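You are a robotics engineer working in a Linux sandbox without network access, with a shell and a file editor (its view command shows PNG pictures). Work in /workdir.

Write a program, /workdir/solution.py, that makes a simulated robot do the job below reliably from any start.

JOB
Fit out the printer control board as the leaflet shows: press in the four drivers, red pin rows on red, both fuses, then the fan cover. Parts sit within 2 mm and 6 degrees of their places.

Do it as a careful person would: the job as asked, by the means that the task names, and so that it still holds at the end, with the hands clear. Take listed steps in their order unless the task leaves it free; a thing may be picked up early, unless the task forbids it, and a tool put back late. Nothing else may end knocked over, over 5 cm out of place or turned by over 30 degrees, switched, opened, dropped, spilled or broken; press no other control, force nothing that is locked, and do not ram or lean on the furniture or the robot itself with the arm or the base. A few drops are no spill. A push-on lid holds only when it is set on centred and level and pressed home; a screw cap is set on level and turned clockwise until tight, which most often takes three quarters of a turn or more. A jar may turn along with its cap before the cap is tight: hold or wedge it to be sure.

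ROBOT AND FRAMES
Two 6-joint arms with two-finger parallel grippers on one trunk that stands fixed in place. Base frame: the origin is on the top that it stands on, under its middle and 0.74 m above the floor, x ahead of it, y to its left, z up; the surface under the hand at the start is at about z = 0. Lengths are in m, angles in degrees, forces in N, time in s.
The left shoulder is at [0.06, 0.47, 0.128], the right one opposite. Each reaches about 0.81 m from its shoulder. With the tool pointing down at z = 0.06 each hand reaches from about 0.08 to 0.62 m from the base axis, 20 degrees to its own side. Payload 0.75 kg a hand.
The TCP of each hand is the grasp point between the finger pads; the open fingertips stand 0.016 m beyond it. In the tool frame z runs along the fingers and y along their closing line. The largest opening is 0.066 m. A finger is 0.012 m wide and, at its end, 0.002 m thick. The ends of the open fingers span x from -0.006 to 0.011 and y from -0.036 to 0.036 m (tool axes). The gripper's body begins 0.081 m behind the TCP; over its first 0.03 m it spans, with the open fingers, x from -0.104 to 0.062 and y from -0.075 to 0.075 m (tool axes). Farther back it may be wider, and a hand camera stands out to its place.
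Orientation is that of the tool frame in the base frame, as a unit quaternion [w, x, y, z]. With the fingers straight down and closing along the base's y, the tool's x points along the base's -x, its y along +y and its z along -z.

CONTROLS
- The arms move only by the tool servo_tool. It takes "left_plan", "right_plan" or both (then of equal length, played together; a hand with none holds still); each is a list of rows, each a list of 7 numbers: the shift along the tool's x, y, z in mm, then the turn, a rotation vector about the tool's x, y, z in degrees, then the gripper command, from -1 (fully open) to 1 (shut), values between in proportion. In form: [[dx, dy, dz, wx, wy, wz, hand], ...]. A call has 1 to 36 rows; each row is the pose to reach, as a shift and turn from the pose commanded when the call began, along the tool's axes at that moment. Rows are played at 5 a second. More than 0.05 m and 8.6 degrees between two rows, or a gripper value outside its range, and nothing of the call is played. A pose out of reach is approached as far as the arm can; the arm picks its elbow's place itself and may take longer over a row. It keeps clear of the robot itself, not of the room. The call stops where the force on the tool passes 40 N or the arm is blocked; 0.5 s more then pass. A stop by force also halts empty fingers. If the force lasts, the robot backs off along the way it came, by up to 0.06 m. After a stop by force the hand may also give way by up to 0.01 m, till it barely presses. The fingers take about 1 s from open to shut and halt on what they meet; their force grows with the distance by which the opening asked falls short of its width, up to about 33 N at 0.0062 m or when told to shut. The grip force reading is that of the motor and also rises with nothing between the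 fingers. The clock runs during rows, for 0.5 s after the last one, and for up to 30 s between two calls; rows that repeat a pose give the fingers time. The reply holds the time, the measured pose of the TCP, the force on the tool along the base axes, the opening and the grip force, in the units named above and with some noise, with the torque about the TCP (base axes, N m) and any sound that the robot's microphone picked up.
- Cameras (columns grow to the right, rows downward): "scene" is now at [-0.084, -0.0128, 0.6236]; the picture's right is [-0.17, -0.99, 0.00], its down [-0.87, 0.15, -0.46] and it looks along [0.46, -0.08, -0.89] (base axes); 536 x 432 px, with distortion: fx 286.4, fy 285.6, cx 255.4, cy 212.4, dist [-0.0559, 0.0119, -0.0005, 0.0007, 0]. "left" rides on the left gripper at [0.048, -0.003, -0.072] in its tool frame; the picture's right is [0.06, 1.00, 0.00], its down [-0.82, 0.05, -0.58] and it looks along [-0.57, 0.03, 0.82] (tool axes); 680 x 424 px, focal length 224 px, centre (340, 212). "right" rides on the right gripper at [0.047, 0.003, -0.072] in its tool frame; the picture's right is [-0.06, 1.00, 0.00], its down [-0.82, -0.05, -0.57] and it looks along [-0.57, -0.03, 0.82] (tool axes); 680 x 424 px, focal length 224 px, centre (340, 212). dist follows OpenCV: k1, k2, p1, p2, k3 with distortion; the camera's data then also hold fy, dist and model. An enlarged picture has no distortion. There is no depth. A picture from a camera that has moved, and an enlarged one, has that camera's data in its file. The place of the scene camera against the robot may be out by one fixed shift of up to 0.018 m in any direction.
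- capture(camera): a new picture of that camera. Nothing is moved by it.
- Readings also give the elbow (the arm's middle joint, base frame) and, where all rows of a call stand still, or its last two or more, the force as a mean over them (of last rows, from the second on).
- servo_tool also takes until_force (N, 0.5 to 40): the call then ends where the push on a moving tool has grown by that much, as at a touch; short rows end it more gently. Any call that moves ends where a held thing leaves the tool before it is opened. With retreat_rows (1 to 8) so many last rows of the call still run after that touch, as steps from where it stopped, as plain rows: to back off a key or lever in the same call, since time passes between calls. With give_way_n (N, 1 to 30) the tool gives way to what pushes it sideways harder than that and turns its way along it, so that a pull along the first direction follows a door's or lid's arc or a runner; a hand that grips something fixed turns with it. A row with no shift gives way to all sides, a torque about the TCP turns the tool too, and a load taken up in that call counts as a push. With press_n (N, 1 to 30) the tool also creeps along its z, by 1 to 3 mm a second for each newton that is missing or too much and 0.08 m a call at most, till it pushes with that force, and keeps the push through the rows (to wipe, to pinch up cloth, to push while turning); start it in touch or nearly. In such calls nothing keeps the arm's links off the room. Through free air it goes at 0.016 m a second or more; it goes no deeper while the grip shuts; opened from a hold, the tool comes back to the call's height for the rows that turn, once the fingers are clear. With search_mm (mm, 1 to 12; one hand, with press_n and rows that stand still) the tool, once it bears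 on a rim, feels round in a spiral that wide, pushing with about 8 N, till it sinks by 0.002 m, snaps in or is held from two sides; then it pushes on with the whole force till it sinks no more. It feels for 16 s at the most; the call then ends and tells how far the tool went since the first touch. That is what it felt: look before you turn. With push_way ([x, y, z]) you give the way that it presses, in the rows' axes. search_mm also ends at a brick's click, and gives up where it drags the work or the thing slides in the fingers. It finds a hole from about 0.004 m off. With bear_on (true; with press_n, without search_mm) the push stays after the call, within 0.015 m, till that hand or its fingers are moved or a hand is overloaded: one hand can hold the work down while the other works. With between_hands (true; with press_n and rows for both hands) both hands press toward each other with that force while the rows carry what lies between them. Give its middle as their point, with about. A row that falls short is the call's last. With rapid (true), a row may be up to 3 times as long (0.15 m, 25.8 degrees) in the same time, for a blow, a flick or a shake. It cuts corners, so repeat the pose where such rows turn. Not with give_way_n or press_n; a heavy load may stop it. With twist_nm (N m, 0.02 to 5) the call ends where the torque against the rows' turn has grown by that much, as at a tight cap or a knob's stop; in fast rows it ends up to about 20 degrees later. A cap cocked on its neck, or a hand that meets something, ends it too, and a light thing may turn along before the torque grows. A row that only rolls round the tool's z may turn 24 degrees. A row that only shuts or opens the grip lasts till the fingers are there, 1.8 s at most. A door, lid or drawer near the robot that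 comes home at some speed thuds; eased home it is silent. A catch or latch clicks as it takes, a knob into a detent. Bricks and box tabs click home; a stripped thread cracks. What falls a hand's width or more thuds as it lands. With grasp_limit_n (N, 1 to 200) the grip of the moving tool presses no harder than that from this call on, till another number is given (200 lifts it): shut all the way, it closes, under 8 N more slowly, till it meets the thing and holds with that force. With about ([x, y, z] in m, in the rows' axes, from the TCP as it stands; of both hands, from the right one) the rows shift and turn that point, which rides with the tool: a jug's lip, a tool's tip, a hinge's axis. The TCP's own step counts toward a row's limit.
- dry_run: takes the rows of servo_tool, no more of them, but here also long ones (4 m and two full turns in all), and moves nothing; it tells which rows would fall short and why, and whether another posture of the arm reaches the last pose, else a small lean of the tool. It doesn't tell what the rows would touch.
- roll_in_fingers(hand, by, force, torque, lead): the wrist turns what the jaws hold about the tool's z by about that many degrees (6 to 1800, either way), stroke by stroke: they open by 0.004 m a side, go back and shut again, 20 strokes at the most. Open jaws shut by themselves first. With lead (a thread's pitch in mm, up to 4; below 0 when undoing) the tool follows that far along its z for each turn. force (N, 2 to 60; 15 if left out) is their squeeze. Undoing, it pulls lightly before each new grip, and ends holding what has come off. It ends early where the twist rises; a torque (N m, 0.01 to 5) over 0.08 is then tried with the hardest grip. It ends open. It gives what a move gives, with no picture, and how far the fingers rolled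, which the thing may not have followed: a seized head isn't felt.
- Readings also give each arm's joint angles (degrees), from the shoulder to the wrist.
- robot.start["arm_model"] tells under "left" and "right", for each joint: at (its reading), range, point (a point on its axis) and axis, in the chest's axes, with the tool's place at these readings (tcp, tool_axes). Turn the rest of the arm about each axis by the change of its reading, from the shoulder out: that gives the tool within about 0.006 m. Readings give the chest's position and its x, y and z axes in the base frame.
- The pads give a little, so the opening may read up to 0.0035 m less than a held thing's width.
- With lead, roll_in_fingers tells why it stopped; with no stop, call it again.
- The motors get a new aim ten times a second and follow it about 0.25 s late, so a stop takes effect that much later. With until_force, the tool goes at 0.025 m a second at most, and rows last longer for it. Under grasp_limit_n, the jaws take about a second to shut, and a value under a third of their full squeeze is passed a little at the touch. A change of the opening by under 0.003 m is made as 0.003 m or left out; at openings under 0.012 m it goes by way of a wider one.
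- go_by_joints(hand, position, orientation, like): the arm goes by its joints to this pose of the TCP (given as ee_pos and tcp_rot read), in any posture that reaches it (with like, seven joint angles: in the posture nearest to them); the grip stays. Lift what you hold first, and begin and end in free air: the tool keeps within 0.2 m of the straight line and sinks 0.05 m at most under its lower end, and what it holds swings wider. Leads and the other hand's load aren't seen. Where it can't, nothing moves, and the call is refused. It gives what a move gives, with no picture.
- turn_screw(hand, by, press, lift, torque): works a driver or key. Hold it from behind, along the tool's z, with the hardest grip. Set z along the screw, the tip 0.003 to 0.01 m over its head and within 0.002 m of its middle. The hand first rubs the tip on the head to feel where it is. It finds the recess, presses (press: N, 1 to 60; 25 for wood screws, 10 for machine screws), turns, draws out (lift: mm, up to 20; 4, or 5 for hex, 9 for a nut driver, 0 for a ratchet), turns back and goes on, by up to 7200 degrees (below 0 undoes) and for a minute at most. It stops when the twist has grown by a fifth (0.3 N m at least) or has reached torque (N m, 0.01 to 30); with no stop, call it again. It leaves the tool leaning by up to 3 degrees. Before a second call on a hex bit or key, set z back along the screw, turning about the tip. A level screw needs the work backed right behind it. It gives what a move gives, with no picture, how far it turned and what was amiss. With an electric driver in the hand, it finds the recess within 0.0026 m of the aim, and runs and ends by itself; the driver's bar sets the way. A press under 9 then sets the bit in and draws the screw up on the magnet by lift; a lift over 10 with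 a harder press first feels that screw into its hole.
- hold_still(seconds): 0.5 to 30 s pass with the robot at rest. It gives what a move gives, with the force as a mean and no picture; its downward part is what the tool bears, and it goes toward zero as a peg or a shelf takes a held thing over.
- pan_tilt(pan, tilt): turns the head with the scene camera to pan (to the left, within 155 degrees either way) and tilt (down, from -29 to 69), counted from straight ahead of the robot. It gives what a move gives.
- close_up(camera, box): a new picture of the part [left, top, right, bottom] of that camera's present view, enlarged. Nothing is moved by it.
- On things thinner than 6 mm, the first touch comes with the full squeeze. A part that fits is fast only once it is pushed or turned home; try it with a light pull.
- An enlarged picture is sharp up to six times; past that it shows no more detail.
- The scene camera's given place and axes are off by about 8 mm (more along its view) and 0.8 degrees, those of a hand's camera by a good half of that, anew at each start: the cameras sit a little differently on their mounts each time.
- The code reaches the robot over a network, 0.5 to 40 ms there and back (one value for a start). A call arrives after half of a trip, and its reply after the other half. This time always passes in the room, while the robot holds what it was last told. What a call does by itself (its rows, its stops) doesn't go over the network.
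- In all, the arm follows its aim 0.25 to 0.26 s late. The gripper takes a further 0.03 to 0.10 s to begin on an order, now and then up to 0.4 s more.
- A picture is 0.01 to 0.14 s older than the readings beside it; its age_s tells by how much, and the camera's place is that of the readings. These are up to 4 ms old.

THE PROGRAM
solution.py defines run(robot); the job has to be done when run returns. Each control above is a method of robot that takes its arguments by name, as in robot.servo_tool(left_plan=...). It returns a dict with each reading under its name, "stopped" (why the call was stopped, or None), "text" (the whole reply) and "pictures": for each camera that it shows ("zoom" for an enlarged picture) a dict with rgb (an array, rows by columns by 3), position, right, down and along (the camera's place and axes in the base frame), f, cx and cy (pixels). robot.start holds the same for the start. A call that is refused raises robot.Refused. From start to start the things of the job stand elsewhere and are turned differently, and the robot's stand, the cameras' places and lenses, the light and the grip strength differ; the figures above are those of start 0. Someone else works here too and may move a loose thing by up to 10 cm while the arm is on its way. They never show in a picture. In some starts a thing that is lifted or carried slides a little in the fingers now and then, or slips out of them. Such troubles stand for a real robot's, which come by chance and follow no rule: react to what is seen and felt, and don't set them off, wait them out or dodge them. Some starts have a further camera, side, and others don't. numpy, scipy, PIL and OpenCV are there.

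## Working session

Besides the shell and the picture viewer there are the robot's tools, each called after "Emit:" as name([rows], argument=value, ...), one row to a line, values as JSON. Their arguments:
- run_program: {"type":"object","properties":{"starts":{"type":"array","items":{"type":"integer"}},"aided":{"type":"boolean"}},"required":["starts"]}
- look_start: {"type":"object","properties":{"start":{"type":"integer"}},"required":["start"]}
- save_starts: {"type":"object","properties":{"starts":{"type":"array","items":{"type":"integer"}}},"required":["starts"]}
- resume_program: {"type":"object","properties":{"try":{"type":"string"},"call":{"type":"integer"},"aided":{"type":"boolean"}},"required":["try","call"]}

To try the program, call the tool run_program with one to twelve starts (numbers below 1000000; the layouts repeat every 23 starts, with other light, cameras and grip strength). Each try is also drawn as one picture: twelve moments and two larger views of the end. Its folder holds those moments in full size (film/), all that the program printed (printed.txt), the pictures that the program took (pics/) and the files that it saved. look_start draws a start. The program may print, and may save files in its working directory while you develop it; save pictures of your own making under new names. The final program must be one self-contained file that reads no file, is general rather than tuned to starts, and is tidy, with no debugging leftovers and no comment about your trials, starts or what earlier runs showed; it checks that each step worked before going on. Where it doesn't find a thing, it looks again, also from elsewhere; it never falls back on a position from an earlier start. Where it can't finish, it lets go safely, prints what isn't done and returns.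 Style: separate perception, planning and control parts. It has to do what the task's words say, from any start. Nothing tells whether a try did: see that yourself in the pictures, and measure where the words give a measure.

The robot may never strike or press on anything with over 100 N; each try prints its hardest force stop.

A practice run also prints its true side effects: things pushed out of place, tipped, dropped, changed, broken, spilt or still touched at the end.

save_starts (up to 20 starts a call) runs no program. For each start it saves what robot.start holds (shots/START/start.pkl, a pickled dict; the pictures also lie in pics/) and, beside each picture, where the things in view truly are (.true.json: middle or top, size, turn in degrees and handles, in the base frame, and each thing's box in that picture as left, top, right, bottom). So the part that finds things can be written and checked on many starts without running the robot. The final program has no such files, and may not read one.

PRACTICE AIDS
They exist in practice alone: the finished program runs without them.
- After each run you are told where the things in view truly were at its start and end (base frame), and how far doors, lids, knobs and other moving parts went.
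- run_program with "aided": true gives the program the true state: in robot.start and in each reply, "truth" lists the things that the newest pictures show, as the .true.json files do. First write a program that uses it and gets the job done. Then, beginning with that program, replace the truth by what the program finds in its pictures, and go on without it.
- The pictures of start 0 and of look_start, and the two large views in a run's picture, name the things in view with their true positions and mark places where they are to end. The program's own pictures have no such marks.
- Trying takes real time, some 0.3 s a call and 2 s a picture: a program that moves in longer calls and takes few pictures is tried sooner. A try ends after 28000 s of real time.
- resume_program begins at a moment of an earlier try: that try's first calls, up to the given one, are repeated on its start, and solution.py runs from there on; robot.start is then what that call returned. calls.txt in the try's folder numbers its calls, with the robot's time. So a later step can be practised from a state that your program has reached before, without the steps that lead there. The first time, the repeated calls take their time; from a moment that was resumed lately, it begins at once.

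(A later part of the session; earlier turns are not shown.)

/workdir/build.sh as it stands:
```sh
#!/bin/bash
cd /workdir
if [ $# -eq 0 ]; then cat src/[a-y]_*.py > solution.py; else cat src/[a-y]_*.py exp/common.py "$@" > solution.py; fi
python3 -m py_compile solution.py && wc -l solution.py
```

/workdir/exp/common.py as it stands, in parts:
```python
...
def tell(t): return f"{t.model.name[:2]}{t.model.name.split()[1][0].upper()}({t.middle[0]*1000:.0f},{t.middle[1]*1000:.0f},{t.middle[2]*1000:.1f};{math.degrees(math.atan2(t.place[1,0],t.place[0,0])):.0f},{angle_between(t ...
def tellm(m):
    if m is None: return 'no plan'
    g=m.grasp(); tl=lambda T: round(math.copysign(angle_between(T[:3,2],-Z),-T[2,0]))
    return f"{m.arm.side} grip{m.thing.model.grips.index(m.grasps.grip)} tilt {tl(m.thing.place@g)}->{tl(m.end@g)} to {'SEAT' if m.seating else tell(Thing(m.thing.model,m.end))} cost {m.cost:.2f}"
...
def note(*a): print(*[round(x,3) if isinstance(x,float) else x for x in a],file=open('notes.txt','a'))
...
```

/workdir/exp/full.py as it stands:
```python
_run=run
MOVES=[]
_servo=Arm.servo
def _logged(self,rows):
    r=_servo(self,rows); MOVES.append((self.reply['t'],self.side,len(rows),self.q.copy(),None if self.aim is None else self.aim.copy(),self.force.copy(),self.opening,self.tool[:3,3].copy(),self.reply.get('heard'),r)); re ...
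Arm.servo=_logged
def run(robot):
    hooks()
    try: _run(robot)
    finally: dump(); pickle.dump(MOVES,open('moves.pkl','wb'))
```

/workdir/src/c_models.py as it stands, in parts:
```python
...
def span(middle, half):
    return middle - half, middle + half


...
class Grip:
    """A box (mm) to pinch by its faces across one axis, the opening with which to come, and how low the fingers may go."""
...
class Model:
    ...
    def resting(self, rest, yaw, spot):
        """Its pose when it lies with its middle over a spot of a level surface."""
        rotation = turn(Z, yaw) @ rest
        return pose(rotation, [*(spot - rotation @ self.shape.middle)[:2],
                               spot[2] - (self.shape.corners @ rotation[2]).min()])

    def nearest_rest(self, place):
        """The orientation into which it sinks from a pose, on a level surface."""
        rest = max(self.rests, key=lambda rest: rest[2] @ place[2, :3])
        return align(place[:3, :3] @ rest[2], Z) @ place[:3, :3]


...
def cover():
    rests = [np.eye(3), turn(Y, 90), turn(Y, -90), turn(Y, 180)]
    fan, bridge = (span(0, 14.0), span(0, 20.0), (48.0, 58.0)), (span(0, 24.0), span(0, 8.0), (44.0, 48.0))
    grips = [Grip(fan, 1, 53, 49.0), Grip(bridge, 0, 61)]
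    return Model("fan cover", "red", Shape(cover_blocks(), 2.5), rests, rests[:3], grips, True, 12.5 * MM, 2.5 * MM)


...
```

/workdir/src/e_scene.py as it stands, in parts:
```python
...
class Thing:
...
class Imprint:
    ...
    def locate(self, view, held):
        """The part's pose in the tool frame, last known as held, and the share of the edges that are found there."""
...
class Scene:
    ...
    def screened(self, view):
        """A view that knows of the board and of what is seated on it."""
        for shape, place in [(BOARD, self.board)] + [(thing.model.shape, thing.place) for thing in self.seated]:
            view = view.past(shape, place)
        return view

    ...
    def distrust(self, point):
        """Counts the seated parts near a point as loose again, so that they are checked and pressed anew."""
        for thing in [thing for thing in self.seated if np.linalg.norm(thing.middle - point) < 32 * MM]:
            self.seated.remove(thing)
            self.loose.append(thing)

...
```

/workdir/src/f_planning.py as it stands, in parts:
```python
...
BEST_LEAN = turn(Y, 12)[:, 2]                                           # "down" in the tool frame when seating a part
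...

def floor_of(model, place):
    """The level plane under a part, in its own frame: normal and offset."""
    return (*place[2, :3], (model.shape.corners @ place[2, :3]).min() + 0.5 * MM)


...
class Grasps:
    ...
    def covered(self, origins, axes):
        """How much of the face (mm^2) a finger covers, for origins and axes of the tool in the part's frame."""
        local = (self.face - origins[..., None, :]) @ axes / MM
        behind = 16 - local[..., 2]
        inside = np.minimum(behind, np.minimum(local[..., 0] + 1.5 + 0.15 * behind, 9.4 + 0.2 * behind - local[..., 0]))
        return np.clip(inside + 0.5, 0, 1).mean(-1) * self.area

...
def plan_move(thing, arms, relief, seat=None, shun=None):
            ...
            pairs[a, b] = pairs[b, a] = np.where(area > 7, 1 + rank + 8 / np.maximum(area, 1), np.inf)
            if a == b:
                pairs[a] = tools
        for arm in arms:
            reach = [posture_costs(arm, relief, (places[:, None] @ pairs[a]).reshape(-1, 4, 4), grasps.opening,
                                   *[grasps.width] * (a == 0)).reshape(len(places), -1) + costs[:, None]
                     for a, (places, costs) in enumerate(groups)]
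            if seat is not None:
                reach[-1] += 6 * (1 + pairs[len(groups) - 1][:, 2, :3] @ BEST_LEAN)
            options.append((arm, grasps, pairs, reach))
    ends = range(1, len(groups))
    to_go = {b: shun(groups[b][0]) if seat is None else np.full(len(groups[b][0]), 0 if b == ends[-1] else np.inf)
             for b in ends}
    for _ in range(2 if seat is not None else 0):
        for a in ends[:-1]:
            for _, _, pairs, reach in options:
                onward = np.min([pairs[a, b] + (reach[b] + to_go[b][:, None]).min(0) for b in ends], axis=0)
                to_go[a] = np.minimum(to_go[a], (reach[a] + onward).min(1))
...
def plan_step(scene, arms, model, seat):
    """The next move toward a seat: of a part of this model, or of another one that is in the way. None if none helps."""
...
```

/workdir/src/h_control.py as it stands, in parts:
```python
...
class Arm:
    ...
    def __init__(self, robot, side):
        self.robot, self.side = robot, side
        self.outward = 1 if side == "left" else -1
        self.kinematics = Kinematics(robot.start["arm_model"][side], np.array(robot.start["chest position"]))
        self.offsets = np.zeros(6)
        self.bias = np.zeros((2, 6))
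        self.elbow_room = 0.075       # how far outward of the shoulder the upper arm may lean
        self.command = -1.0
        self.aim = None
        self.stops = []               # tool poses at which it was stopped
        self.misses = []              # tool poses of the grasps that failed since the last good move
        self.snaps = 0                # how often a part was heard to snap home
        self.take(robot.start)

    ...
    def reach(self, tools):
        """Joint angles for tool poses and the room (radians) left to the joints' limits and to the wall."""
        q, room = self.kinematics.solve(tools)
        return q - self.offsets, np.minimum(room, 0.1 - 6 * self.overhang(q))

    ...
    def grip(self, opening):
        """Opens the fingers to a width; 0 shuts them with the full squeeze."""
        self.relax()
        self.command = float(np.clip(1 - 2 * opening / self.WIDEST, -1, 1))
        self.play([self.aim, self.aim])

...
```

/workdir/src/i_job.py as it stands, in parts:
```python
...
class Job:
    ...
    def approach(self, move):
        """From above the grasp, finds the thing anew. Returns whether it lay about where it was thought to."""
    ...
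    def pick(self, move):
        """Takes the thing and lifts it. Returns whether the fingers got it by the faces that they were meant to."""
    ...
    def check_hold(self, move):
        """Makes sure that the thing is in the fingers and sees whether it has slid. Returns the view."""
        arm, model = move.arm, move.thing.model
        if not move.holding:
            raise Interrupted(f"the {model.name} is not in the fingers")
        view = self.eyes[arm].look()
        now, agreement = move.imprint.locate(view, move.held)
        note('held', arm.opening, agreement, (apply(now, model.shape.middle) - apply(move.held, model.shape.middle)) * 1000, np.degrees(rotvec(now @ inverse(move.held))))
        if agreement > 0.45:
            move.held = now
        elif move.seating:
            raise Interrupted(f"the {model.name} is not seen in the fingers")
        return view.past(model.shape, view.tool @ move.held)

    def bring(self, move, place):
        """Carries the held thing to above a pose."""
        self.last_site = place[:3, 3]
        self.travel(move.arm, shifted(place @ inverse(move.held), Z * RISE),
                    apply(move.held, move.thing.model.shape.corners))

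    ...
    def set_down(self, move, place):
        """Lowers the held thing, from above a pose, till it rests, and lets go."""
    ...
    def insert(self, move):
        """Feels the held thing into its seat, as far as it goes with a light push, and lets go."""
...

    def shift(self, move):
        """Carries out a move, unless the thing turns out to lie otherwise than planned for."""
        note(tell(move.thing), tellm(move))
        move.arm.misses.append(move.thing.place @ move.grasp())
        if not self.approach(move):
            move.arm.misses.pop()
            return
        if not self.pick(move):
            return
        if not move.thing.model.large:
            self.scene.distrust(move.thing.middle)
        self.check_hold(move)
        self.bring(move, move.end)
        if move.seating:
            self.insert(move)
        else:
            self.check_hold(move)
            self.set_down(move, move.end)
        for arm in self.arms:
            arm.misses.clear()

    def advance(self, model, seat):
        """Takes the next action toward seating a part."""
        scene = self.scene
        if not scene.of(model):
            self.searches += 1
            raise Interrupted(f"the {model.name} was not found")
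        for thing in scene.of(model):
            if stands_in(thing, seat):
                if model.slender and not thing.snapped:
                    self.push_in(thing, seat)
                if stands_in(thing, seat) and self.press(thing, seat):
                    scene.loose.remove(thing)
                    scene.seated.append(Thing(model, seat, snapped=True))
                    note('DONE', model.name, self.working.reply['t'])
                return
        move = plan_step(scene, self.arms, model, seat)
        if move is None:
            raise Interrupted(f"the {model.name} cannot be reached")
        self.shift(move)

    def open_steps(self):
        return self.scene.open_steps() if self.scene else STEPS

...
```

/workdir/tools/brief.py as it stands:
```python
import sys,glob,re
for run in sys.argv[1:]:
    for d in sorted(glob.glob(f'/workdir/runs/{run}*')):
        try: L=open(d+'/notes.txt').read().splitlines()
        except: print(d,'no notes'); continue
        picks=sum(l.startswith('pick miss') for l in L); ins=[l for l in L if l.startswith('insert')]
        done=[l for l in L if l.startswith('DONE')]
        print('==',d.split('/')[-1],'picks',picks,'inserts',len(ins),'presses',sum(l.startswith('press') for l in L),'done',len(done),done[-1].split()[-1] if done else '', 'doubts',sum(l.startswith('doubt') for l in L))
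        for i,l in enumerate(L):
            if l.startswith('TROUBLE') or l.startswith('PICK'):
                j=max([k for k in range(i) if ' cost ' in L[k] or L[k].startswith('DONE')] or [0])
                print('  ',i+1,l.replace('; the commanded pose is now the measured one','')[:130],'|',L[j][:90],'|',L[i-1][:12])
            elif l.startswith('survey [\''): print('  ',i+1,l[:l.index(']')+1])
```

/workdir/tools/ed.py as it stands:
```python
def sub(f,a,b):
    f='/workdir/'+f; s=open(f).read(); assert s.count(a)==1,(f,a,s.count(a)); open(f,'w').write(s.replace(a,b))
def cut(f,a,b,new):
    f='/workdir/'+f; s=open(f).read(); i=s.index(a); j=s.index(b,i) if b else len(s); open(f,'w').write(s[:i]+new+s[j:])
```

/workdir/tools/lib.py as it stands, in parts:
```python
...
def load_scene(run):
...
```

```bash
cd /workdir; grep -v '^board\|^again\|^cover\|^pick\|^down' runs/043_start17/notes.txt | cut -c1-230 | head -50
```

```text
survey [] reF(217,-88,2.2;-75,87) faC(354,135,24.0;63,90) puD(429,-28,7.5;135,105) whD(437,-101,7.5;-161,105) whD(149,-5,7.5;24,105) blF(312,-163,2.2;67,87) grD(306,-263,7.5;-77,105)
whD(149,-5,7.5;24,105) left grip0 tilt -33->58 to whD(150,90,12.3;-120,14) cost 2.91
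take 0.923 [0.92 0.92 0.92] [-0.51  0.04  0.1 ] [-0.08 -0.08 -0.06]
held 0.013 0.816 [ 0.07 -0.38 -0.27] [ 0.3  -0.1  -1.57]
held 0.013 0.777 [-0.09  0.09 -0.09] [ 0.2  -0.54 -0.15]
whD(150,88,11.0;-120,0) left grip0 tilt 12->12 to SEAT cost 1.12
take 0.913 [0.91 0.91 0.91] [-0.72  0.09 -0.91] [0.03 0.21 0.04]
held 0.013 0.954 [-0.24 -0.17  0.02] [0.02 0.13 0.06]
held 0.013 0.871 [ 0.06 -0.02  0.02] [ 0.01 -0.05  0.05]
held 0.013 0.893 [ 0.04  0.01 -0.03] [-0.01  0.04 -0.01]
insert [0. 0. 0.] 0.272 [ 0.97 -0.56  5.92] [ 0.91 -0.55  5.82] [ 0.83 -0.45  5.82] [0.72 0.25 5.75] None
held 0.013 0.892 [-0.11 -0.02  0.03] [ 0.03 -0.42 -0.08]
held 0.013 0.898 [0.01 0.04 0.01] [ 0.04  0.12 -0.07]
insert [0. 0. 0.] 0.268 [ 0.78 -0.71  5.87] [ 0.79 -0.76  5.88] [ 0.8  -0.7   5.87] [ 0.71 -0.6   5.78] None
held 0.013 0.892 [-0.05 -0.01 -0.  ] [ 0.03 -0.34 -0.11]
held 0.013 0.897 [ 0.01 -0.01 -0.  ] [-0.01  0.06  0.08]
insert [1.2 0.  0. ] 0.211 [ 2.32 -0.53  6.06] [ 2.32 -0.63  6.06] [ 2.3  -0.66  5.96] [ 2.22 -0.65  5.96] None
held 0.013 0.889 [-0.   -0.01 -0.  ] [0.   0.01 0.01]
held 0.013 0.896 [-0.    0.01 -0.01] [ 0.01 -0.06  0.06]
insert [-1.2  0.   0. ] 0.24 [-0.31 -0.51  6.2 ] [-0.39 -0.64  6.19] [-0.44 -0.57  6.11] [-0.5  -0.53  6.11] None
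held 0.013 0.883 [-0.   -0.01  0.02] [-0.01  0.06 -0.01]
held 0.013 0.892 [ 0.    0.02 -0.01] [0.01 0.01 0.04]
insert [0. 1. 0.] 0.19 [-0.91  1.92  1.29] None
stands [0.12 0.13 1.59] [ 0.07 -0.07 -0.41]
press [325.91  21.28  35.  ] [-0.28 -0.49 -0.69 -1.22 -1.22] 19 True 0.0 [-0.24 -0.31 -1.22]
left -0.543
stands [-0.03  0.06  0.49] [ 0.1  -0.07 -0.43]
DONE white driver 334.1
whD(437,-101,7.5;-161,105) right grip0 tilt -21->-21 to whD(150,90,7.5;-160,105) cost 3.69
take 0.854 [0.85 0.85 0.85] [-0.23 -0.14 -1.17] [-0.3   0.02 -0.  ]
held 0.013 0.979 [ 0.07 -0.13  0.04] [-0.08  0.05  0.03]
held 0.013 0.981 [-0.06  0.    0.12] [-0.03 -0.02  0.04]
whD(150,90,7.5;-160,105) right grip0 tilt -33->58 to whD(300,-380,12.3;0,14) cost 2.47
take 0.836 [0.84 0.84 0.84] [-0.16 -0.01 -0.27] [-0.13 -0.04  0.01]
held 0.013 0.958 [ 0.36 -0.03 -0.01] [-0.02 -0.    0.57]
held 0.013 0.793 [-0.03 -0.05  0.01] [ 0.07 -0.25 -0.02]
whD(301,-380,11.0;-0,0) right grip0 tilt 12->12 to SEAT cost 1.12
take 0.89 [0.89 0.89 0.89] [-0.23  0.56 -0.87] [-0.11  0.18 -0.05]
held 0.013 0.951 [ 0.15 -0.14 -0.13] [0.   0.13 0.05]
held 0.013 0.945 [ 0.16 -0.01 -0.01] [ 0.01  0.27 -0.01]
held 0.013 0.859 [ 0.03  0.03 -0.09] [ 0.02 -0.1   0.03]
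insert [0. 0. 0.] 0.189 [0.17 0.35 2.17] None
stands [-0.35  0.12  2.07] [-1.06  0.01 -0.27]
press [325.85 -11.86  35.79] [-0.11 -0.4  -1.31 -1.42] 16 True 0.0 [ 0.37 -0.43 -1.42]
left -0.448
stands [-0.21 -0.09  1.02] [-0.96 -0.06 -0.16]
DONE white driver 486.9
puD(429,-28,7.5;135,105) right grip0 tilt -33->58 to puD(300,-380,12.3;0,14) cost 2.90
take 0.862 [0.86 0.86 0.86] [-0.11  0.44 -0.8 ] [-0.1  -0.02  0.  ]
held 0.013 0.996 [ 0.03 -0.18  0.03] [-0.    0.   -0.24]
```

```bash
cd /workdir; cat > /tmp/e.py <<'E'
exec(open('/workdir/tools/ed.py').read())
f='src/f_planning.py'
sub(f,'''                reach[-1] += 6 * (1 + pairs[len(groups) - 1][:, 2, :3] @ BEST_LEAN)
''','''                reach[-1] += seating_costs(pairs[len(groups) - 1])
''')
sub(f,'''def floor_of(model, place):''','''def seating_costs(grasps):
    """How ill tool poses in a part's frame suit its seating: the camera has to see it from the side, not end-on."""
    up = grasps[:, 2, :3]
    return 6 * (1 + up @ BEST_LEAN) + 9 * np.maximum(up[:, 0], 0)


def floor_of(model, place):''')
f='src/i_job.py'
cut(f,'    def shift(self, move):','    def advance(','''    def shift(self, move):
        """Carries out a move, unless the thing turns out to lie otherwise than planned for.

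        Its grasp counts as a miss until it has proved good, so that another one is tried after a failure.
        """
        note(tell(move.thing), tellm(move))
        misses, grasp = move.arm.misses, move.grasp()
        misses.append(move.thing.place @ grasp)
        if not self.approach(move):
            misses.pop()
            return
        if not self.pick(move):
            return
        if not move.thing.model.large:
            self.scene.distrust(move.thing.middle)
        self.check_hold(move)
        self.bring(move, move.end)
        if move.seating:
            misses.append(move.end @ grasp)
            self.insert(move)
        else:
            self.check_hold(move)
            self.set_down(move, move.end)
            misses.pop()

''')
sub(f,'''                    scene.seated.append(Thing(model, seat, snapped=True))
''','''                    scene.seated.append(Thing(model, seat, snapped=True))
                    for arm in self.arms:
                        arm.misses.clear()
''')
sub('src/h_control.py',"tool poses of the grasps that failed since the last good move","tool poses of the grasps that have failed in this step")
E
python3 /tmp/e.py; ./build.sh exp/full.py; cat dev/plan.py | head -30; ls runs/043_start14/*.pkl
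```

```text
2221 solution.py
exec(open('/workdir/tools/lib.py').read())
sc,arms=load_scene(sys.argv[1])
for label_,model,seat in STEPS:
    things=[t for t in sc.loose if t.model is model]
    for n in range(4):
        ms=[plan_move(t,arms,sc.relief([t]),sc.board@seat) for t in things]
        m=min(filter(None,ms),key=lambda m:m.cost,default=None)
        print(label_,m and tell(m.thing),tellm(m))
        if m is None: break
        m.thing.place=m.end
        if not m.seating: m.thing.place=model.resting(model.nearest_rest(m.end),0,m.thing.middle*[1,1,0])
        if m.seating: sc.loose.remove(m.thing); sc.seated.append(m.thing); break
runs/043_start14/log.pkl
runs/043_start14/moves.pkl
runs/043_start14/scene0990.pkl
runs/043_start14/scene1241.pkl
runs/043_start14/scene1480.pkl
runs/043_start14/scene1702.pkl
runs/043_start14/scene1870.pkl
runs/043_start14/scene2063.pkl
runs/043_start14/scene2184.pkl
```

Emit:
run_program(starts=[37,38,42,43,44,45])

```text
start 37: the program ran to its end; ended at 1415 s after 1187 calls; force stops 0; side effects: none; picture: runs/044_start37/film.png
truly, at the start (base frame, m): white motor driver middle [0.279, -0.215, 0.008], turned 95.0 degrees; white motor driver middle [0.425, -0.19, 0.008], turned 66.0 degrees; purple motor driver middle [0.326, 0.165, 0.008], turned 35.0 degrees; green motor driver middle [0.42, -0.073, 0.008], turned -56.0 degrees; red blade fuse middle [0.183, -0.073, 0.002], turned 162.0 degrees; blue blade fuse middle [0.431, 0.092, 0.002], turned -48.0 degrees; fan cover middle [0.128, 0.133, 0.024], turned -65.0 degrees; yellow air duct middle [0.364, 0.281, 0.011], turned -90.0 degrees; green air duct middle [0.42, 0.291, 0.011], turned -90.0 degrees; fuse holder middle [0.235, -0.148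, 0.006], turned -90.0 degrees; fan shroud middle [0.39, 0.36, 0.023], turned -90.0 degrees; carriage front plate middle [0.27, 0.375, 0.014], turned -90.0 degrees; control board leaflet middle [0.608, -0.034, 0.133], turned -88.0 degrees; hot end middle [0.403, 0.425, 0.011], turned -90.0 degrees; hot end clamp middle [0.425, 0.49, 0.013], turned -90.0 degrees; wheel spacer middle [0.217, 0.499, 0.005], turned 90.0 degrees
truly, at the end (base frame, m): white motor driver middle [0.328, 0.068, 0.025], turned -90.0 degrees; white motor driver middle [0.328, 0.036, 0.025], turned -90.0 degrees; purple motor driver middle [0.328, 0.004, 0.025], turned -90.0 degrees; green motor driver middle [0.328, -0.028, 0.025], turned -90.0 degrees; red blade fuse middle [0.276, 0.065, 0.022], turned 90.0 degrees; blue blade fuse middle [0.276, 0.025, 0.022], turned 90.0 degrees; fan cover middle [0.117, 0.197, 0.029], turned -10.0 degrees; carriage front plate middle [0.27, 0.375, 0.014], turned -90.0 degrees; wheel spacer middle [0.217, 0.499, 0.005], turned 90.0 degrees; fan shroud middle [0.39, 0.36, 0.023], turned -90.0 degrees; hot end middle [0.403, 0.425, 0.011], turned -90.0 degrees; wheel spacer middle [0.217, 0.543, 0.005], turned 90.0 degrees; carriage back plate middle [0.31, 0.565, 0.027], turned -90.0 degrees; yellow air duct middle [0.364, 0.281, 0.011], turned -90.0 degrees; hot end clamp middle [0.425, 0.49, 0.013], turned -90.0 degrees; wheel spacer middle [0.217, 0.587, 0.005], turned 90.0 degrees
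Looking again: the red fuse is not seen in the fingers
Looking again: the left arm stopped: stopped in row 5 (left hand): the held thing left the tool; the commanded pose is now the measured one
Looking again: the fan cover cannot be reached
Looking again: the fan cover cannot be reached
Looking again: the fan cover cannot be reached
Looking again: the fan cover cannot be reached
Looking again: the fan cover cannot be reached
Looking again: the fan cover cannot be reached
Not done: fan cover

start 38: the program ran to its end; ended at 1040 s after 883 calls; force stops 0; side effects: none; picture: runs/044_start38/film.png
truly, at the start (base frame, m): white motor driver middle [0.085, -0.079, 0.008], turned -68.0 degrees; white motor driver middle [0.189, 0.098, 0.008], turned 112.0 degrees; purple motor driver middle [0.431, 0.014, 0.008], turned -170.0 degrees; green motor driver middle [0.238, -0.263, 0.008], turned -72.0 degrees; red blade fuse middle [0.328, -0.175, 0.002], turned -99.0 degrees; blue blade fuse middle [0.174, -0.014, 0.002], turned -10.0 degrees; fan cover middle [0.304, 0.179, 0.024], turned -7.0 degrees; yellow air duct middle [0.364, 0.281, 0.011], turned -90.0 degrees; green air duct middle [0.42, 0.291, 0.011], turned -90.0 degrees; fuse holder middle [0.235, -0.148, 0.006], turned -90.0 degrees; fan shroud middle [0.39, 0.36, 0.023], turned -90.0 degrees; carriage front plate middle [0.27, 0.375, 0.014], turned -90.0 degrees; control board leaflet middle [0.578, -0.083, 0.133], turned -87.0 degrees; hot end middle [0.403, 0.425, 0.011], turned -90.0 degrees; hot end clamp middle [0.425, 0.49, 0.013], turned -90.0 degrees; hot end fan middle [0.425, 0.565, 0.005], turned -90.0 degrees
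truly, at the end (base frame, m): red blade fuse middle [0.276, 0.065, 0.022], turned 90.0 degrees; blue blade fuse middle [0.276, 0.025, 0.022], turned 90.0 degrees; fan cover middle [0.328, 0.02, 0.034], turned -90.0 degrees; carriage front plate middle [0.27, 0.375, 0.014], turned -90.0 degrees; fan shroud middle [0.39, 0.36, 0.023], turned -90.0 degrees; hot end middle [0.403, 0.425, 0.011], turned -90.0 degrees; carriage back plate middle [0.31, 0.565, 0.027], turned -90.0 degrees; yellow air duct middle [0.364, 0.281, 0.011], turned -90.0 degrees; hot end clamp middle [0.425, 0.49, 0.013], turned -90.0 degrees; green air duct middle [0.42, 0.291, 0.011], turned -90.0 degrees; hot end fan middle [0.425, 0.565, 0.005], turned -90.0 degrees; fan guard middle [0.425, 0.637, 0.004], turned -90.0 degrees; fuse holder middle [0.235, -0.148, 0.006], turned -90.0 degrees; carriage wheel middle [0.281, 0.7, 0.005], turned 90.0 degrees; carriage wheel middle [0.225, 0.7, 0.005], turned 90.0 degrees; thumb nut middle [0.337, 0.7, 0.007], turned 90.0 degrees
All parts are pressed home.

start 42: the program ran to its end; ended at 957 s after 836 calls; force stops 0; side effects: none; picture: runs/044_start42/film.png
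truly, at the start (base frame, m): white motor driver middle [0.132, -0.199, 0.008], turned -67.0 degrees; white motor driver middle [0.173, -0.03, 0.008], turned 116.0 degrees; purple motor driver middle [0.174, -0.144, 0.008], turned -20.0 degrees; green motor driver middle [0.314, -0.216, 0.008], turned -86.0 degrees; red blade fuse middle [0.181, 0.056, 0.002], turned 63.0 degrees; blue blade fuse middle [0.19, -0.185, 0.002], turned -36.0 degrees; fan cover middle [0.369, 0.153, 0.024], turned 9.0 degrees; yellow air duct middle [0.364, 0.231, 0.011], turned -90.0 degrees; green air duct middle [0.42, 0.241, 0.011], turned -90.0 degrees; fuse holder middle [0.235, -0.198, 0.006], turned -90.0 degrees; fan shroud middle [0.39, 0.31, 0.023], turned -90.0 degrees; control board leaflet middle [0.619, -0.03, 0.133], turned -90.0 degrees; carriage front plate middle [0.27, 0.325, 0.014], turned -90.0 degrees; hot end middle [0.403, 0.375, 0.011], turned -90.0 degrees; hot end clamp middle [0.425, 0.44, 0.013], turned -90.0 degrees
truly, at the end (base frame, m): white motor driver middle [0.328, -0.014, 0.025], turned -90.0 degrees; white motor driver middle [0.328, 0.018, 0.025], turned -90.0 degrees; purple motor driver middle [0.328, -0.046, 0.025], turned -90.0 degrees; green motor driver middle [0.328, -0.078, 0.025], turned -90.0 degrees; red blade fuse middle [0.276, 0.015, 0.022], turned 90.0 degrees; blue blade fuse middle [0.276, -0.025, 0.022], turned 90.0 degrees; fan cover middle [0.328, -0.03, 0.034], turned 90.0 degrees; wheel spacer middle [0.217, 0.449, 0.005], turned 90.0 degrees; carriage front plate middle [0.27, 0.325, 0.014], turned -90.0 degrees; carriage back plate middle [0.31, 0.515, 0.027], turned -90.0 degrees; wheel spacer middle [0.217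, 0.537, 0.005], turned 90.0 degrees; hot end middle [0.403, 0.375, 0.011], turned -90.0 degrees; hot end clamp middle [0.425, 0.44, 0.013], turned -90.0 degrees; fan shroud middle [0.39, 0.31, 0.023], turned -90.0 degrees; wheel spacer middle [0.217, 0.581, 0.005], turned 90.0 degrees; hot end fan middle [0.425, 0.515, 0.005], turned -90.0 degrees
Looking again: the blue fuse is not where it was
All parts are pressed home.

start 43: the program ran to its end; ended at 1189 s after 985 calls; force stops 0; side effects: none; picture: runs/044_start43/film.png
truly, at the start (base frame, m): white motor driver middle [0.161, -0.283, 0.008], turned 97.0 degrees; white motor driver middle [0.154, -0.039, 0.008], turned -88.0 degrees; purple motor driver middle [0.084, -0.125, 0.008], turned 134.0 degrees; green motor driver middle [0.153, -0.117, 0.008], turned 33.0 degrees; red blade fuse middle [0.388, -0.163, 0.002], turned -64.0 degrees; blue blade fuse middle [0.271, -0.257, 0.002], turned -39.0 degrees; fan cover middle [0.162, 0.08, 0.024], turned -134.0 degrees; fuse holder middle [0.235, -0.198, 0.006], turned -90.0 degrees; control board leaflet middle [0.58, 0.04, 0.133], turned -85.0 degrees; yellow air duct middle [0.364, 0.231, 0.011], turned -90.0 degrees; green air duct middle [0.42, 0.241, 0.011], turned -90.0 degrees; fan shroud middle [0.39, 0.31, 0.023], turned -90.0 degrees; carriage front plate middle [0.27, 0.325, 0.014], turned -90.0 degrees
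truly, at the end (base frame, m): white motor driver middle [0.328, 0.018, 0.025], turned -90.0 degrees; white motor driver middle [0.328, -0.014, 0.025], turned -89.0 degrees; purple motor driver middle [0.328, -0.046, 0.025], turned -90.0 degrees; green motor driver middle [0.328, -0.078, 0.025], turned -91.0 degrees; red blade fuse middle [0.276, 0.015, 0.022], turned 90.0 degrees; blue blade fuse middle [0.276, -0.025, 0.022], turned 90.0 degrees; fan cover middle [0.328, -0.03, 0.034], turned 90.0 degrees; wheel spacer middle [0.217, 0.449, 0.005], turned 90.0 degrees; wheel spacer middle [0.217, 0.493, 0.005], turned 90.0 degrees; carriage front plate middle [0.27, 0.325, 0.014], turned -90.0 degrees; carriage back plate middle [0.31, 0.515, 0.027], turned -90.0 degrees; wheel spacer middle [0.217, 0.537, 0.005], turned 90.0 degrees; hot end middle [0.403, 0.375, 0.011], turned -90.0 degrees; hot end clamp middle [0.425, 0.44, 0.013], turned -90.0 degrees; fan shroud middle [0.39, 0.31, 0.023], turned -90.0 degrees; wheel spacer middle [0.217, 0.581, 0.005], turned 90.0 degrees
Looking again: the green driver is not where it was
All parts are pressed home.

start 44: the program ran to its end; ended at 1213 s after 1082 calls; force stops 0; side effects: none; picture: runs/044_start44/film.png
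truly, at the start (base frame, m): green motor driver middle [0.317, -0.155, 0.008], turned 127.0 degrees; red blade fuse middle [0.463, -0.178, 0.002], turned 19.0 degrees; blue blade fuse middle [0.382, -0.179, 0.002], turned -37.0 degrees; fan cover middle [0.232, 0.155, 0.024], turned -157.0 degrees; yellow air duct middle [0.364, 0.231, 0.011], turned -90.0 degrees; control board leaflet middle [0.572, 0.074, 0.133], turned -93.0 degrees; green air duct middle [0.42, 0.241, 0.011], turned -90.0 degrees; fan shroud middle [0.39, 0.31, 0.023], turned -90.0 degrees; fuse holder middle [0.235, -0.198, 0.006], turned -90.0 degrees; carriage front plate middle [0.27, 0.325, 0.014], turned -90.0 degrees; hot end middle [0.403, 0.375, 0.011], turned -90.0 degrees; hot end clamp middle [0.425, 0.44, 0.013], turned -90.0 degrees
truly, at the end (base frame, m): white motor driver middle [0.328, -0.014, 0.025], turned -90.0 degrees; white motor driver middle [0.328, 0.018, 0.025], turned -90.0 degrees; purple motor driver middle [0.328, -0.046, 0.025], turned -90.0 degrees; green motor driver middle [0.328, -0.078, 0.025], turned -91.0 degrees; fan cover middle [0.328, -0.03, 0.034], turned 90.0 degrees; carriage front plate middle [0.27, 0.325, 0.014], turned -90.0 degrees; carriage back plate middle [0.31, 0.515, 0.027], turned -90.0 degrees; fuse holder middle [0.235, -0.198, 0.006], turned -90.0 degrees; green air duct middle [0.42, 0.241, 0.011], turned -90.0 degrees; print head leaflet middle [0.619, 0.515, 0.133], turned -90.0 degrees
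Looking again: the white driver is not where it was
All parts are pressed home.

start 45: the program ran to its end; ended at 939 s after 837 calls; force stops 0; side effects: none; picture: runs/044_start45/film.png
truly, at the start (base frame, m): white motor driver middle [0.111, -0.052, 0.008], turned 81.0 degrees; white motor driver middle [0.192, -0.074, 0.008], turned -35.0 degrees; purple motor driver middle [0.335, -0.181, 0.008], turned -69.0 degrees; green motor driver middle [0.407, -0.119, 0.008], turned -15.0 degrees; red blade fuse middle [0.277, -0.339, 0.002], turned 121.0 degrees; blue blade fuse middle [0.116, -0.217, 0.002], turned 52.0 degrees; fan cover middle [0.305, 0.115, 0.029], turned -11.0 degrees; fuse holder middle [0.235, -0.198, 0.006], turned -90.0 degrees; control board leaflet middle [0.571, -0.035, 0.133], turned -81.0 degrees; yellow air duct middle [0.364, 0.231, 0.011], turned -90.0 degrees; green air duct middle [0.42, 0.241, 0.011], turned -90.0 degrees; fan shroud middle [0.39, 0.31, 0.023], turned -90.0 degrees; carriage front plate middle [0.27, 0.325, 0.014], turned -90.0 degrees; hot end middle [0.403, 0.375, 0.011], turned -90.0 degrees
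truly, at the end (base frame, m): white motor driver middle [0.328, -0.014, 0.025], turned -89.0 degrees; white motor driver middle [0.328, 0.018, 0.025], turned -90.0 degrees; purple motor driver middle [0.328, -0.046, 0.025], turned -90.0 degrees; green motor driver middle [0.328, -0.078, 0.025], turned -90.0 degrees; red blade fuse middle [0.276, 0.015, 0.022], turned 90.0 degrees; blue blade fuse middle [0.276, -0.025, 0.022], turned 90.0 degrees; fan cover middle [0.328, -0.03, 0.034], turned 90.0 degrees; wheel spacer middle [0.217, 0.449, 0.005], turned 90.0 degrees; carriage front plate middle [0.27, 0.325, 0.014], turned -90.0 degrees; carriage back plate middle [0.31, 0.515, 0.027], turned -90.0 degrees; wheel spacer middle [0.217, 0.493, 0.005], turned 90.0 degrees; hot end middle [0.403, 0.375, 0.011], turned -90.0 degrees; hot end clamp middle [0.425, 0.44, 0.013], turned -90.0 degrees; fan shroud middle [0.39, 0.31, 0.023], turned -90.0 degrees; hot end fan middle [0.425, 0.515, 0.005], turned -90.0 degrees; yellow air duct middle [0.364, 0.231, 0.011], turned -90.0 degrees
All parts are pressed home.
```

```bash
cd /workdir; python3 tools/brief.py 044 | cut -c1-250; grep -n -A40 'DONE blue' runs/044_start37/notes.txt | grep -v 'board' | cut -c1-200 | head -32
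```

```text
== 044_start37 picks 15 inserts 9 presses 8 done 6 1127.2 doubts 0
   134 TROUBLE 771.8 the red fuse is not seen in the fingers | reF(189,-72,2.2;71,87) left grip0 tilt -31->56 to SEAT cost 4.27 | held 0.018 0
   207 TROUBLE 1151.1 the left arm stopped: stopped in row 5 (left hand): the held thing left the tool | faC(151,190,24.0;-95,90) left grip0 tilt -50->40 to SEAT cost 2.05 | held 0.039 0
   209 TROUBLE 1191.8 the fan cover cannot be reached | faC(151,190,24.0;-95,90) left grip0 tilt -50->40 to SEAT cost 2.05 | survey [] fa
   211 TROUBLE 1232.6 the fan cover cannot be reached | faC(151,190,24.0;-95,90) left grip0 tilt -50->40 to SEAT cost 2.05 | survey [] fa
   213 TROUBLE 1276.8 the fan cover cannot be reached | faC(151,190,24.0;-95,90) left grip0 tilt -50->40 to SEAT cost 2.05 | survey [] fa
   215 TROUBLE 1317.6 the fan cover cannot be reached | faC(151,190,24.0;-95,90) left grip0 tilt -50->40 to SEAT cost 2.05 | survey [] fa
   217 TROUBLE 1361.9 the fan cover cannot be reached | faC(151,190,24.0;-95,90) left grip0 tilt -50->40 to SEAT cost 2.05 | survey [] fa
   219 TROUBLE 1402.6 the fan cover cannot be reached | faC(151,190,24.0;-95,90) left grip0 tilt -50->40 to SEAT cost 2.05 | survey [] fa
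== 044_start38 picks 14 inserts 7 presses 9 done 7 1028.7 doubts 0
== 044_start42 picks 11 inserts 7 presses 9 done 7 947.8 doubts 0
   130 TROUBLE 726.1 the blue fuse is not where it was | blF(188,-184,2.2;-126,87) right grip0 tilt -1->-1 to blF(230,-340,2.2;-20,87) cost 4.18 | blF(188,-184
== 044_start43 picks 13 inserts 8 presses 9 done 7 1180.2 doubts 9
   96 TROUBLE 654.0 the green driver is not where it was | grD(159,-119,7.5;-57,105) right grip0 tilt -33->58 to grD(300,-380,12.3;0,14) cost 2.47 | grD(159,-119
== 044_start44 picks 15 inserts 10 presses 9 done 7 1203.3 doubts 0
   3 TROUBLE 146.3 the white driver is not where it was | whD(120,-104,7.5;150,105) right grip0 tilt 45->-46 to whD(230,-340,12.3;40,14) cost 2.55 | whD(120,-104
== 044_start45 picks 12 inserts 7 presses 9 done 7 930.0 doubts 0
200:DONE blue fuse 1127.2
201-faC(151,190,24.0;-95,90) left grip0 tilt -50->40 to SEAT cost 2.05
202-again 1.029 0.772
203-take 0.864 [0.86 0.86 0.85] [-0.01  0.04 -0.02] [-0.08  0.58 -0.42]
204-cover 86.711 80.796 [-0.22 -0.29  0.31] 1140.8
205-pick miss opening 0.039
206-held 0.039 0.936 [ 0.14 -0.53  0.42] [ 0.16 -0.09  0.56]
207-TROUBLE 1151.1 the left arm stopped: stopped in row 5 (left hand): the held thing left the tool; the commanded pose is now the measured one
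208-survey [] faC(128,193,29.0;-100,180)
209-TROUBLE 1191.8 the fan cover cannot be reached
210-survey [] faC(129,193,29.0;80,180)
211-TROUBLE 1232.6 the fan cover cannot be reached
212-survey [] faC(129,193,29.0;80,180)
213-TROUBLE 1276.8 the fan cover cannot be reached
214-survey [] faC(128,193,29.0;-101,180)
215-TROUBLE 1317.6 the fan cover cannot be reached
216-survey [] faC(128,193,29.0;-100,180)
217-TROUBLE 1361.9 the fan cover cannot be reached
218-survey [] faC(129,193,29.0;80,180)
219-TROUBLE 1402.6 the fan cover cannot be reached
```

View /workdir/runs/044_start37/film.png

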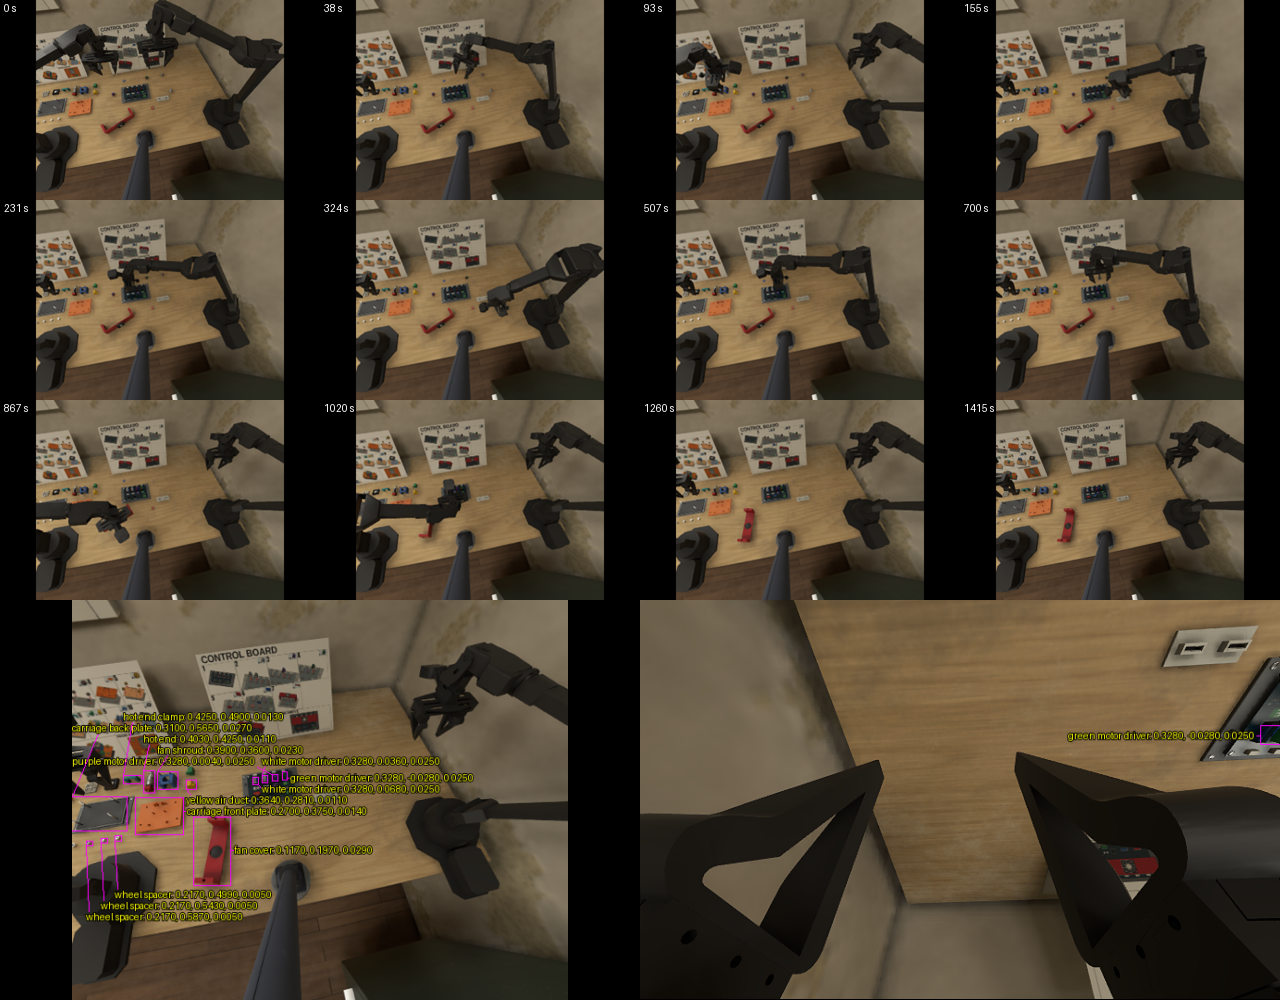

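```bash
cd /workdir; for s in 42 43 44; do grep -B1 -A14 TROUBLE runs/044_start$s/notes.txt | grep 'survey\|TROUBLE\|cost' | cut -c1-260 | head -3; done; grep 'survey\|faC.*cost' runs/044_start37/notes.txt | head -5 | cut -c1-260; sed -n 126,136p runs/044_start37/notes.txt | cut -c1-200; head -1 runs/044_start45/notes.txt
```

```text
blF(188,-184,2.2;-126,87) right grip0 tilt -1->-1 to blF(230,-340,2.2;-20,87) cost 4.18
TROUBLE 726.1 the blue fuse is not where it was
survey [] blF(91,-166,2.2;-124,87) faC(371,152,24.0;-15,90)
grD(159,-119,7.5;-57,105) right grip0 tilt -33->58 to grD(300,-380,12.3;0,14) cost 2.47
TROUBLE 654.0 the green driver is not where it was
survey [] reF(394,-165,2.2;25,87) blF(277,-259,2.2;-130,87) grD(166,-21,7.5;-64,105) faC(169,80,24.0;-90,90)
whD(120,-104,7.5;150,105) right grip0 tilt 45->-46 to whD(230,-340,12.3;40,14) cost 2.55
TROUBLE 146.3 the white driver is not where it was
survey [] whD(90,-186,7.5;118,105) blF(384,-181,2.2;-127,87) reF(464,-180,2.2;-73,87) puD(143,-156,7.5;157,105) grD(318,-156,7.5;37,105) whD(160,-62,7.5;166,105) faC(236,156,24.0;49,90)
survey [] puD(334,166,7.5;-56,105) blF(437,92,2.2;-138,87) reF(189,-72,2.2;71,87) grD(427,-72,7.5;-146,105) faC(137,130,24.0;49,90) whD(284,-214,7.5;5,105) whD(430,-190,7.5;-24,105)
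survey [] blF(438,93,2.2;42,87) reF(187,-73,2.2;75,87) faC(137,130,24.0;26,90)
faC(137,130,24.0;26,90) left grip0 tilt -2->-2 to faC(150,190,24.0;-100,90) cost 1.05
faC(151,190,24.0;-95,90) left grip0 tilt -50->40 to SEAT cost 2.05
survey [] faC(128,193,29.0;-100,180)
pick miss opening 0.018
held 0.018 0.898 [-0.95 -0.14 -0.59] [ 0.01  0.17 -0.07]
held 0.018 0.863 [-0.02  0.    0.1 ] [0.01 0.06 0.06]
board 0.62 81 [-0.49 -0.    0.76] [-0.24  0.03 -0.11]
held 0.018 0.753 [ 0.   -0.   -0.04] [ 0.02 -0.03 -0.2 ]
board 0.57 95 [-0.37 -0.81  0.25] [-0.02  0.01  0.05]
insert [0. 0. 0.] 0.41 [-0.78 -0.4   3.72] None
held 0.018 0.444 [-0.61 -0.6  -0.2 ] [ 0.15 -0.38 -1.23]
TROUBLE 771.8 the red fuse is not seen in the fingers
down [-0.58 -0.55  0.31]
survey [] blF(438,93,2.2;42,87) reF(187,-73,2.2;75,87) faC(137,130,24.0;26,90)
survey [] faC(298,115,29.0;79,0) grD(399,-119,7.5;-105,105) whD(184,-75,7.5;-125,105) blF(107,-218,2.2;-38,87) whD(106,-52,7.5;-9,105) puD(326,-182,7.5;-159,105) reF(269,-339,3.5;-29,92)
```

```bash
cd /workdir; cat > /tmp/e.py <<'E'
exec(open('/workdir/tools/ed.py').read())
f='src/c_models.py'
sub(f,'''    grips = [Grip(fan, 1, 53, 49.0), Grip(bridge, 0, 61)]
''','''    feet = [(span(0, 24.0), span(y, 6.5), (0.0, 16.0)) for y in (-83, 83)]
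    grips = [Grip(fan, 1, 53, 49.0), Grip(bridge, 0, 61)] + [Grip(foot, 1, 30) for foot in feet]
''')
f='src/i_job.py'
sub(f,"move.imprint.locate(view, move.held)","move.imprint.locate(self.scene.screened(view), move.held)")
E
python3 /tmp/e.py; cat > dev/plan1.py <<'E'
exec(open('/workdir/tools/lib.py').read())
sc,arms=load_scene(sys.argv[1])
for label_,model,seat in sc.open_steps():
    for n in range(5):
        t=time.time(); m=plan_step(sc,arms,model,seat)
        print(label_,m and tell(m.thing),tellm(m),round(time.time()-t,1))
        if m is None: break
        if m.grasps.grip.width==13: print('   ',m.grasp()[:3,3]*1000,m.grasps.covered(m.grasp()[:3,3],m.grasp()[:3,:3]))
        m.thing.place=m.end
        if not m.seating: m.thing.place=m.thing.model.resting(m.thing.model.nearest_rest(m.end),0,m.thing.middle*[1,1,0])
        if m.seating: sc.loose.remove(m.thing); sc.seated.append(m.thing); break
E
python3 dev/plan1.py 044_start37@1192; cat exp/drop.py; grep -n . runs/044_start37/calls.txt | sed -n '1,3p'; grep -n '115[0-3]\.' runs/044_start37/calls.txt | cut -c1-150
```

```text
fan cover faC(128,193,29.0;-100,180) left grip2 tilt -44->46 to faC(150,-50,24.0;140,90) cost 5.18 3.9
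    [ 13.73 -83.     8.75] 295.94655473660686
fan cover faC(150,-50,24.0;140,90) right grip0 tilt -50->40 to SEAT cost 1.98 4.0
_insert=Job.insert
DROPPED={}
TIMES={'white driver':2,'purple driver':2,'green driver':3,'red fuse':3,'blue fuse':3,'fan cover':2}
TROUBLES=10
_rng=np.random.default_rng(int(time.time()*1000)%100000)
def _drop(self,move):
    name=move.thing.model.name
    if DROPPED.get(name,0)<TIMES[name]:
        DROPPED[name]=DROPPED.get(name,0)+1
        arm=move.arm
        spot=apply(self.scene.board,[_rng.uniform(-0.035,0.035),_rng.uniform(-0.05,0.05),0.0])
        shift=(spot-apply(arm.tool@move.held,move.thing.model.shape.middle))*[1,1,0]
        try: arm.line(shifted(arm.tool,shift))
        except Interrupted: pass
        arm.grip(arm.WIDEST); arm.grip(0)
        note('DROPPED',name,shift*1000)
    return _insert(self,move)
Job.insert=_drop
1:1 0.8 s go_by_joints
2:2 1.5 s servo_tool
3:3 2.4 s servo_tool
1012:1012 1150.4 s servo_tool
1013:1013 1151.1 s go_by_joints
1014:1014 1151.9 s servo_tool
1015:1015 1152.8 s servo_tool
1016:1016 1153.5 s servo_tool
```

```bash
cd /workdir; ./build.sh exp/full.py
```

```text
2222 solution.py
```

Emit:
resume_program(try="runs/044_start37", call=1016)

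```text
start 37: the program crashed; ended at 1154 s after 0 calls; force stops 0; side effects: none; picture: runs/045_start37/film.png
truly, at the start (base frame, m): white motor driver middle [0.279, -0.215, 0.008], turned 95.0 degrees; white motor driver middle [0.425, -0.19, 0.008], turned 66.0 degrees; purple motor driver middle [0.326, 0.165, 0.008], turned 35.0 degrees; green motor driver middle [0.42, -0.073, 0.008], turned -56.0 degrees; red blade fuse middle [0.183, -0.073, 0.002], turned 162.0 degrees; blue blade fuse middle [0.431, 0.092, 0.002], turned -48.0 degrees; fan cover middle [0.128, 0.133, 0.024], turned -65.0 degrees; yellow air duct middle [0.364, 0.281, 0.011], turned -90.0 degrees; green air duct middle [0.42, 0.291, 0.011], turned -90.0 degrees; fuse holder middle [0.235, -0.148, 0.006], turned -90.0 degrees; fan shroud middle [0.39, 0.36, 0.023], turned -90.0 degrees; carriage front plate middle [0.27, 0.375, 0.014], turned -90.0 degrees; control board leaflet middle [0.608, -0.034, 0.133], turned -88.0 degrees; hot end middle [0.403, 0.425, 0.011], turned -90.0 degrees; hot end clamp middle [0.425, 0.49, 0.013], turned -90.0 degrees; wheel spacer middle [0.217, 0.499, 0.005], turned 90.0 degrees
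truly, at the end (base frame, m): white motor driver middle [0.328, 0.068, 0.025], turned -90.0 degrees; white motor driver middle [0.328, 0.036, 0.025], turned -90.0 degrees; purple motor driver middle [0.328, 0.004, 0.025], turned -90.0 degrees; green motor driver middle [0.328, -0.028, 0.025], turned -90.0 degrees; blue blade fuse middle [0.276, 0.025, 0.022], turned 90.0 degrees; fan cover middle [0.117, 0.197, 0.029], turned -10.0 degrees; carriage front plate middle [0.27, 0.375, 0.014], turned -90.0 degrees; yellow air duct middle [0.364, 0.281, 0.011], turned -90.0 degrees; fuse holder middle [0.235, -0.148, 0.006], turned -90.0 degrees; green air duct middle [0.42, 0.291, 0.011], turned -90.0 degrees; fan shroud middle [0.39, 0.36, 0.023], turned -90.0 degrees; wheel spacer middle [0.217, 0.499, 0.005], turned 90.0 degrees; hot end middle [0.403, 0.425, 0.011], turned -90.0 degrees; wheel spacer middle [0.217, 0.543, 0.005], turned 90.0 degrees
Traceback (most recent call last):
  File "solution.py", line 2221, in run
    try: _run(robot)
         ~~~~^^^^^^^
  File "solution.py", line 2148, in run
    job = Job(robot)
  File "solution.py", line 1712, in __init__
    self.eyes = {arm: Eye(robot, arm) for arm in self.arms}
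                      ~~~^^^^^^^^^^^^
  File "solution.py", line 670, in __init__
    self.read_mount = inverse(arm.read_tool) @ camera_pose(robot.start["pictures"][arm.side])
                                                           ~~~~~~~~~~~~~~~~~~~~~~~^^^^^^^^^^
KeyError: 'right'
```

```bash
cd /workdir; cat > exp/resume.py <<'E'
_init=Job.__init__
def _init2(self,robot):
    robot.start['pictures']={s:robot.capture(camera=s)['pictures'][s] for s in ('left','right')}
    _init(self,robot)
Job.__init__=_init2
E
./build.sh exp/full.py exp/resume.py
```

```text
2227 solution.py
```

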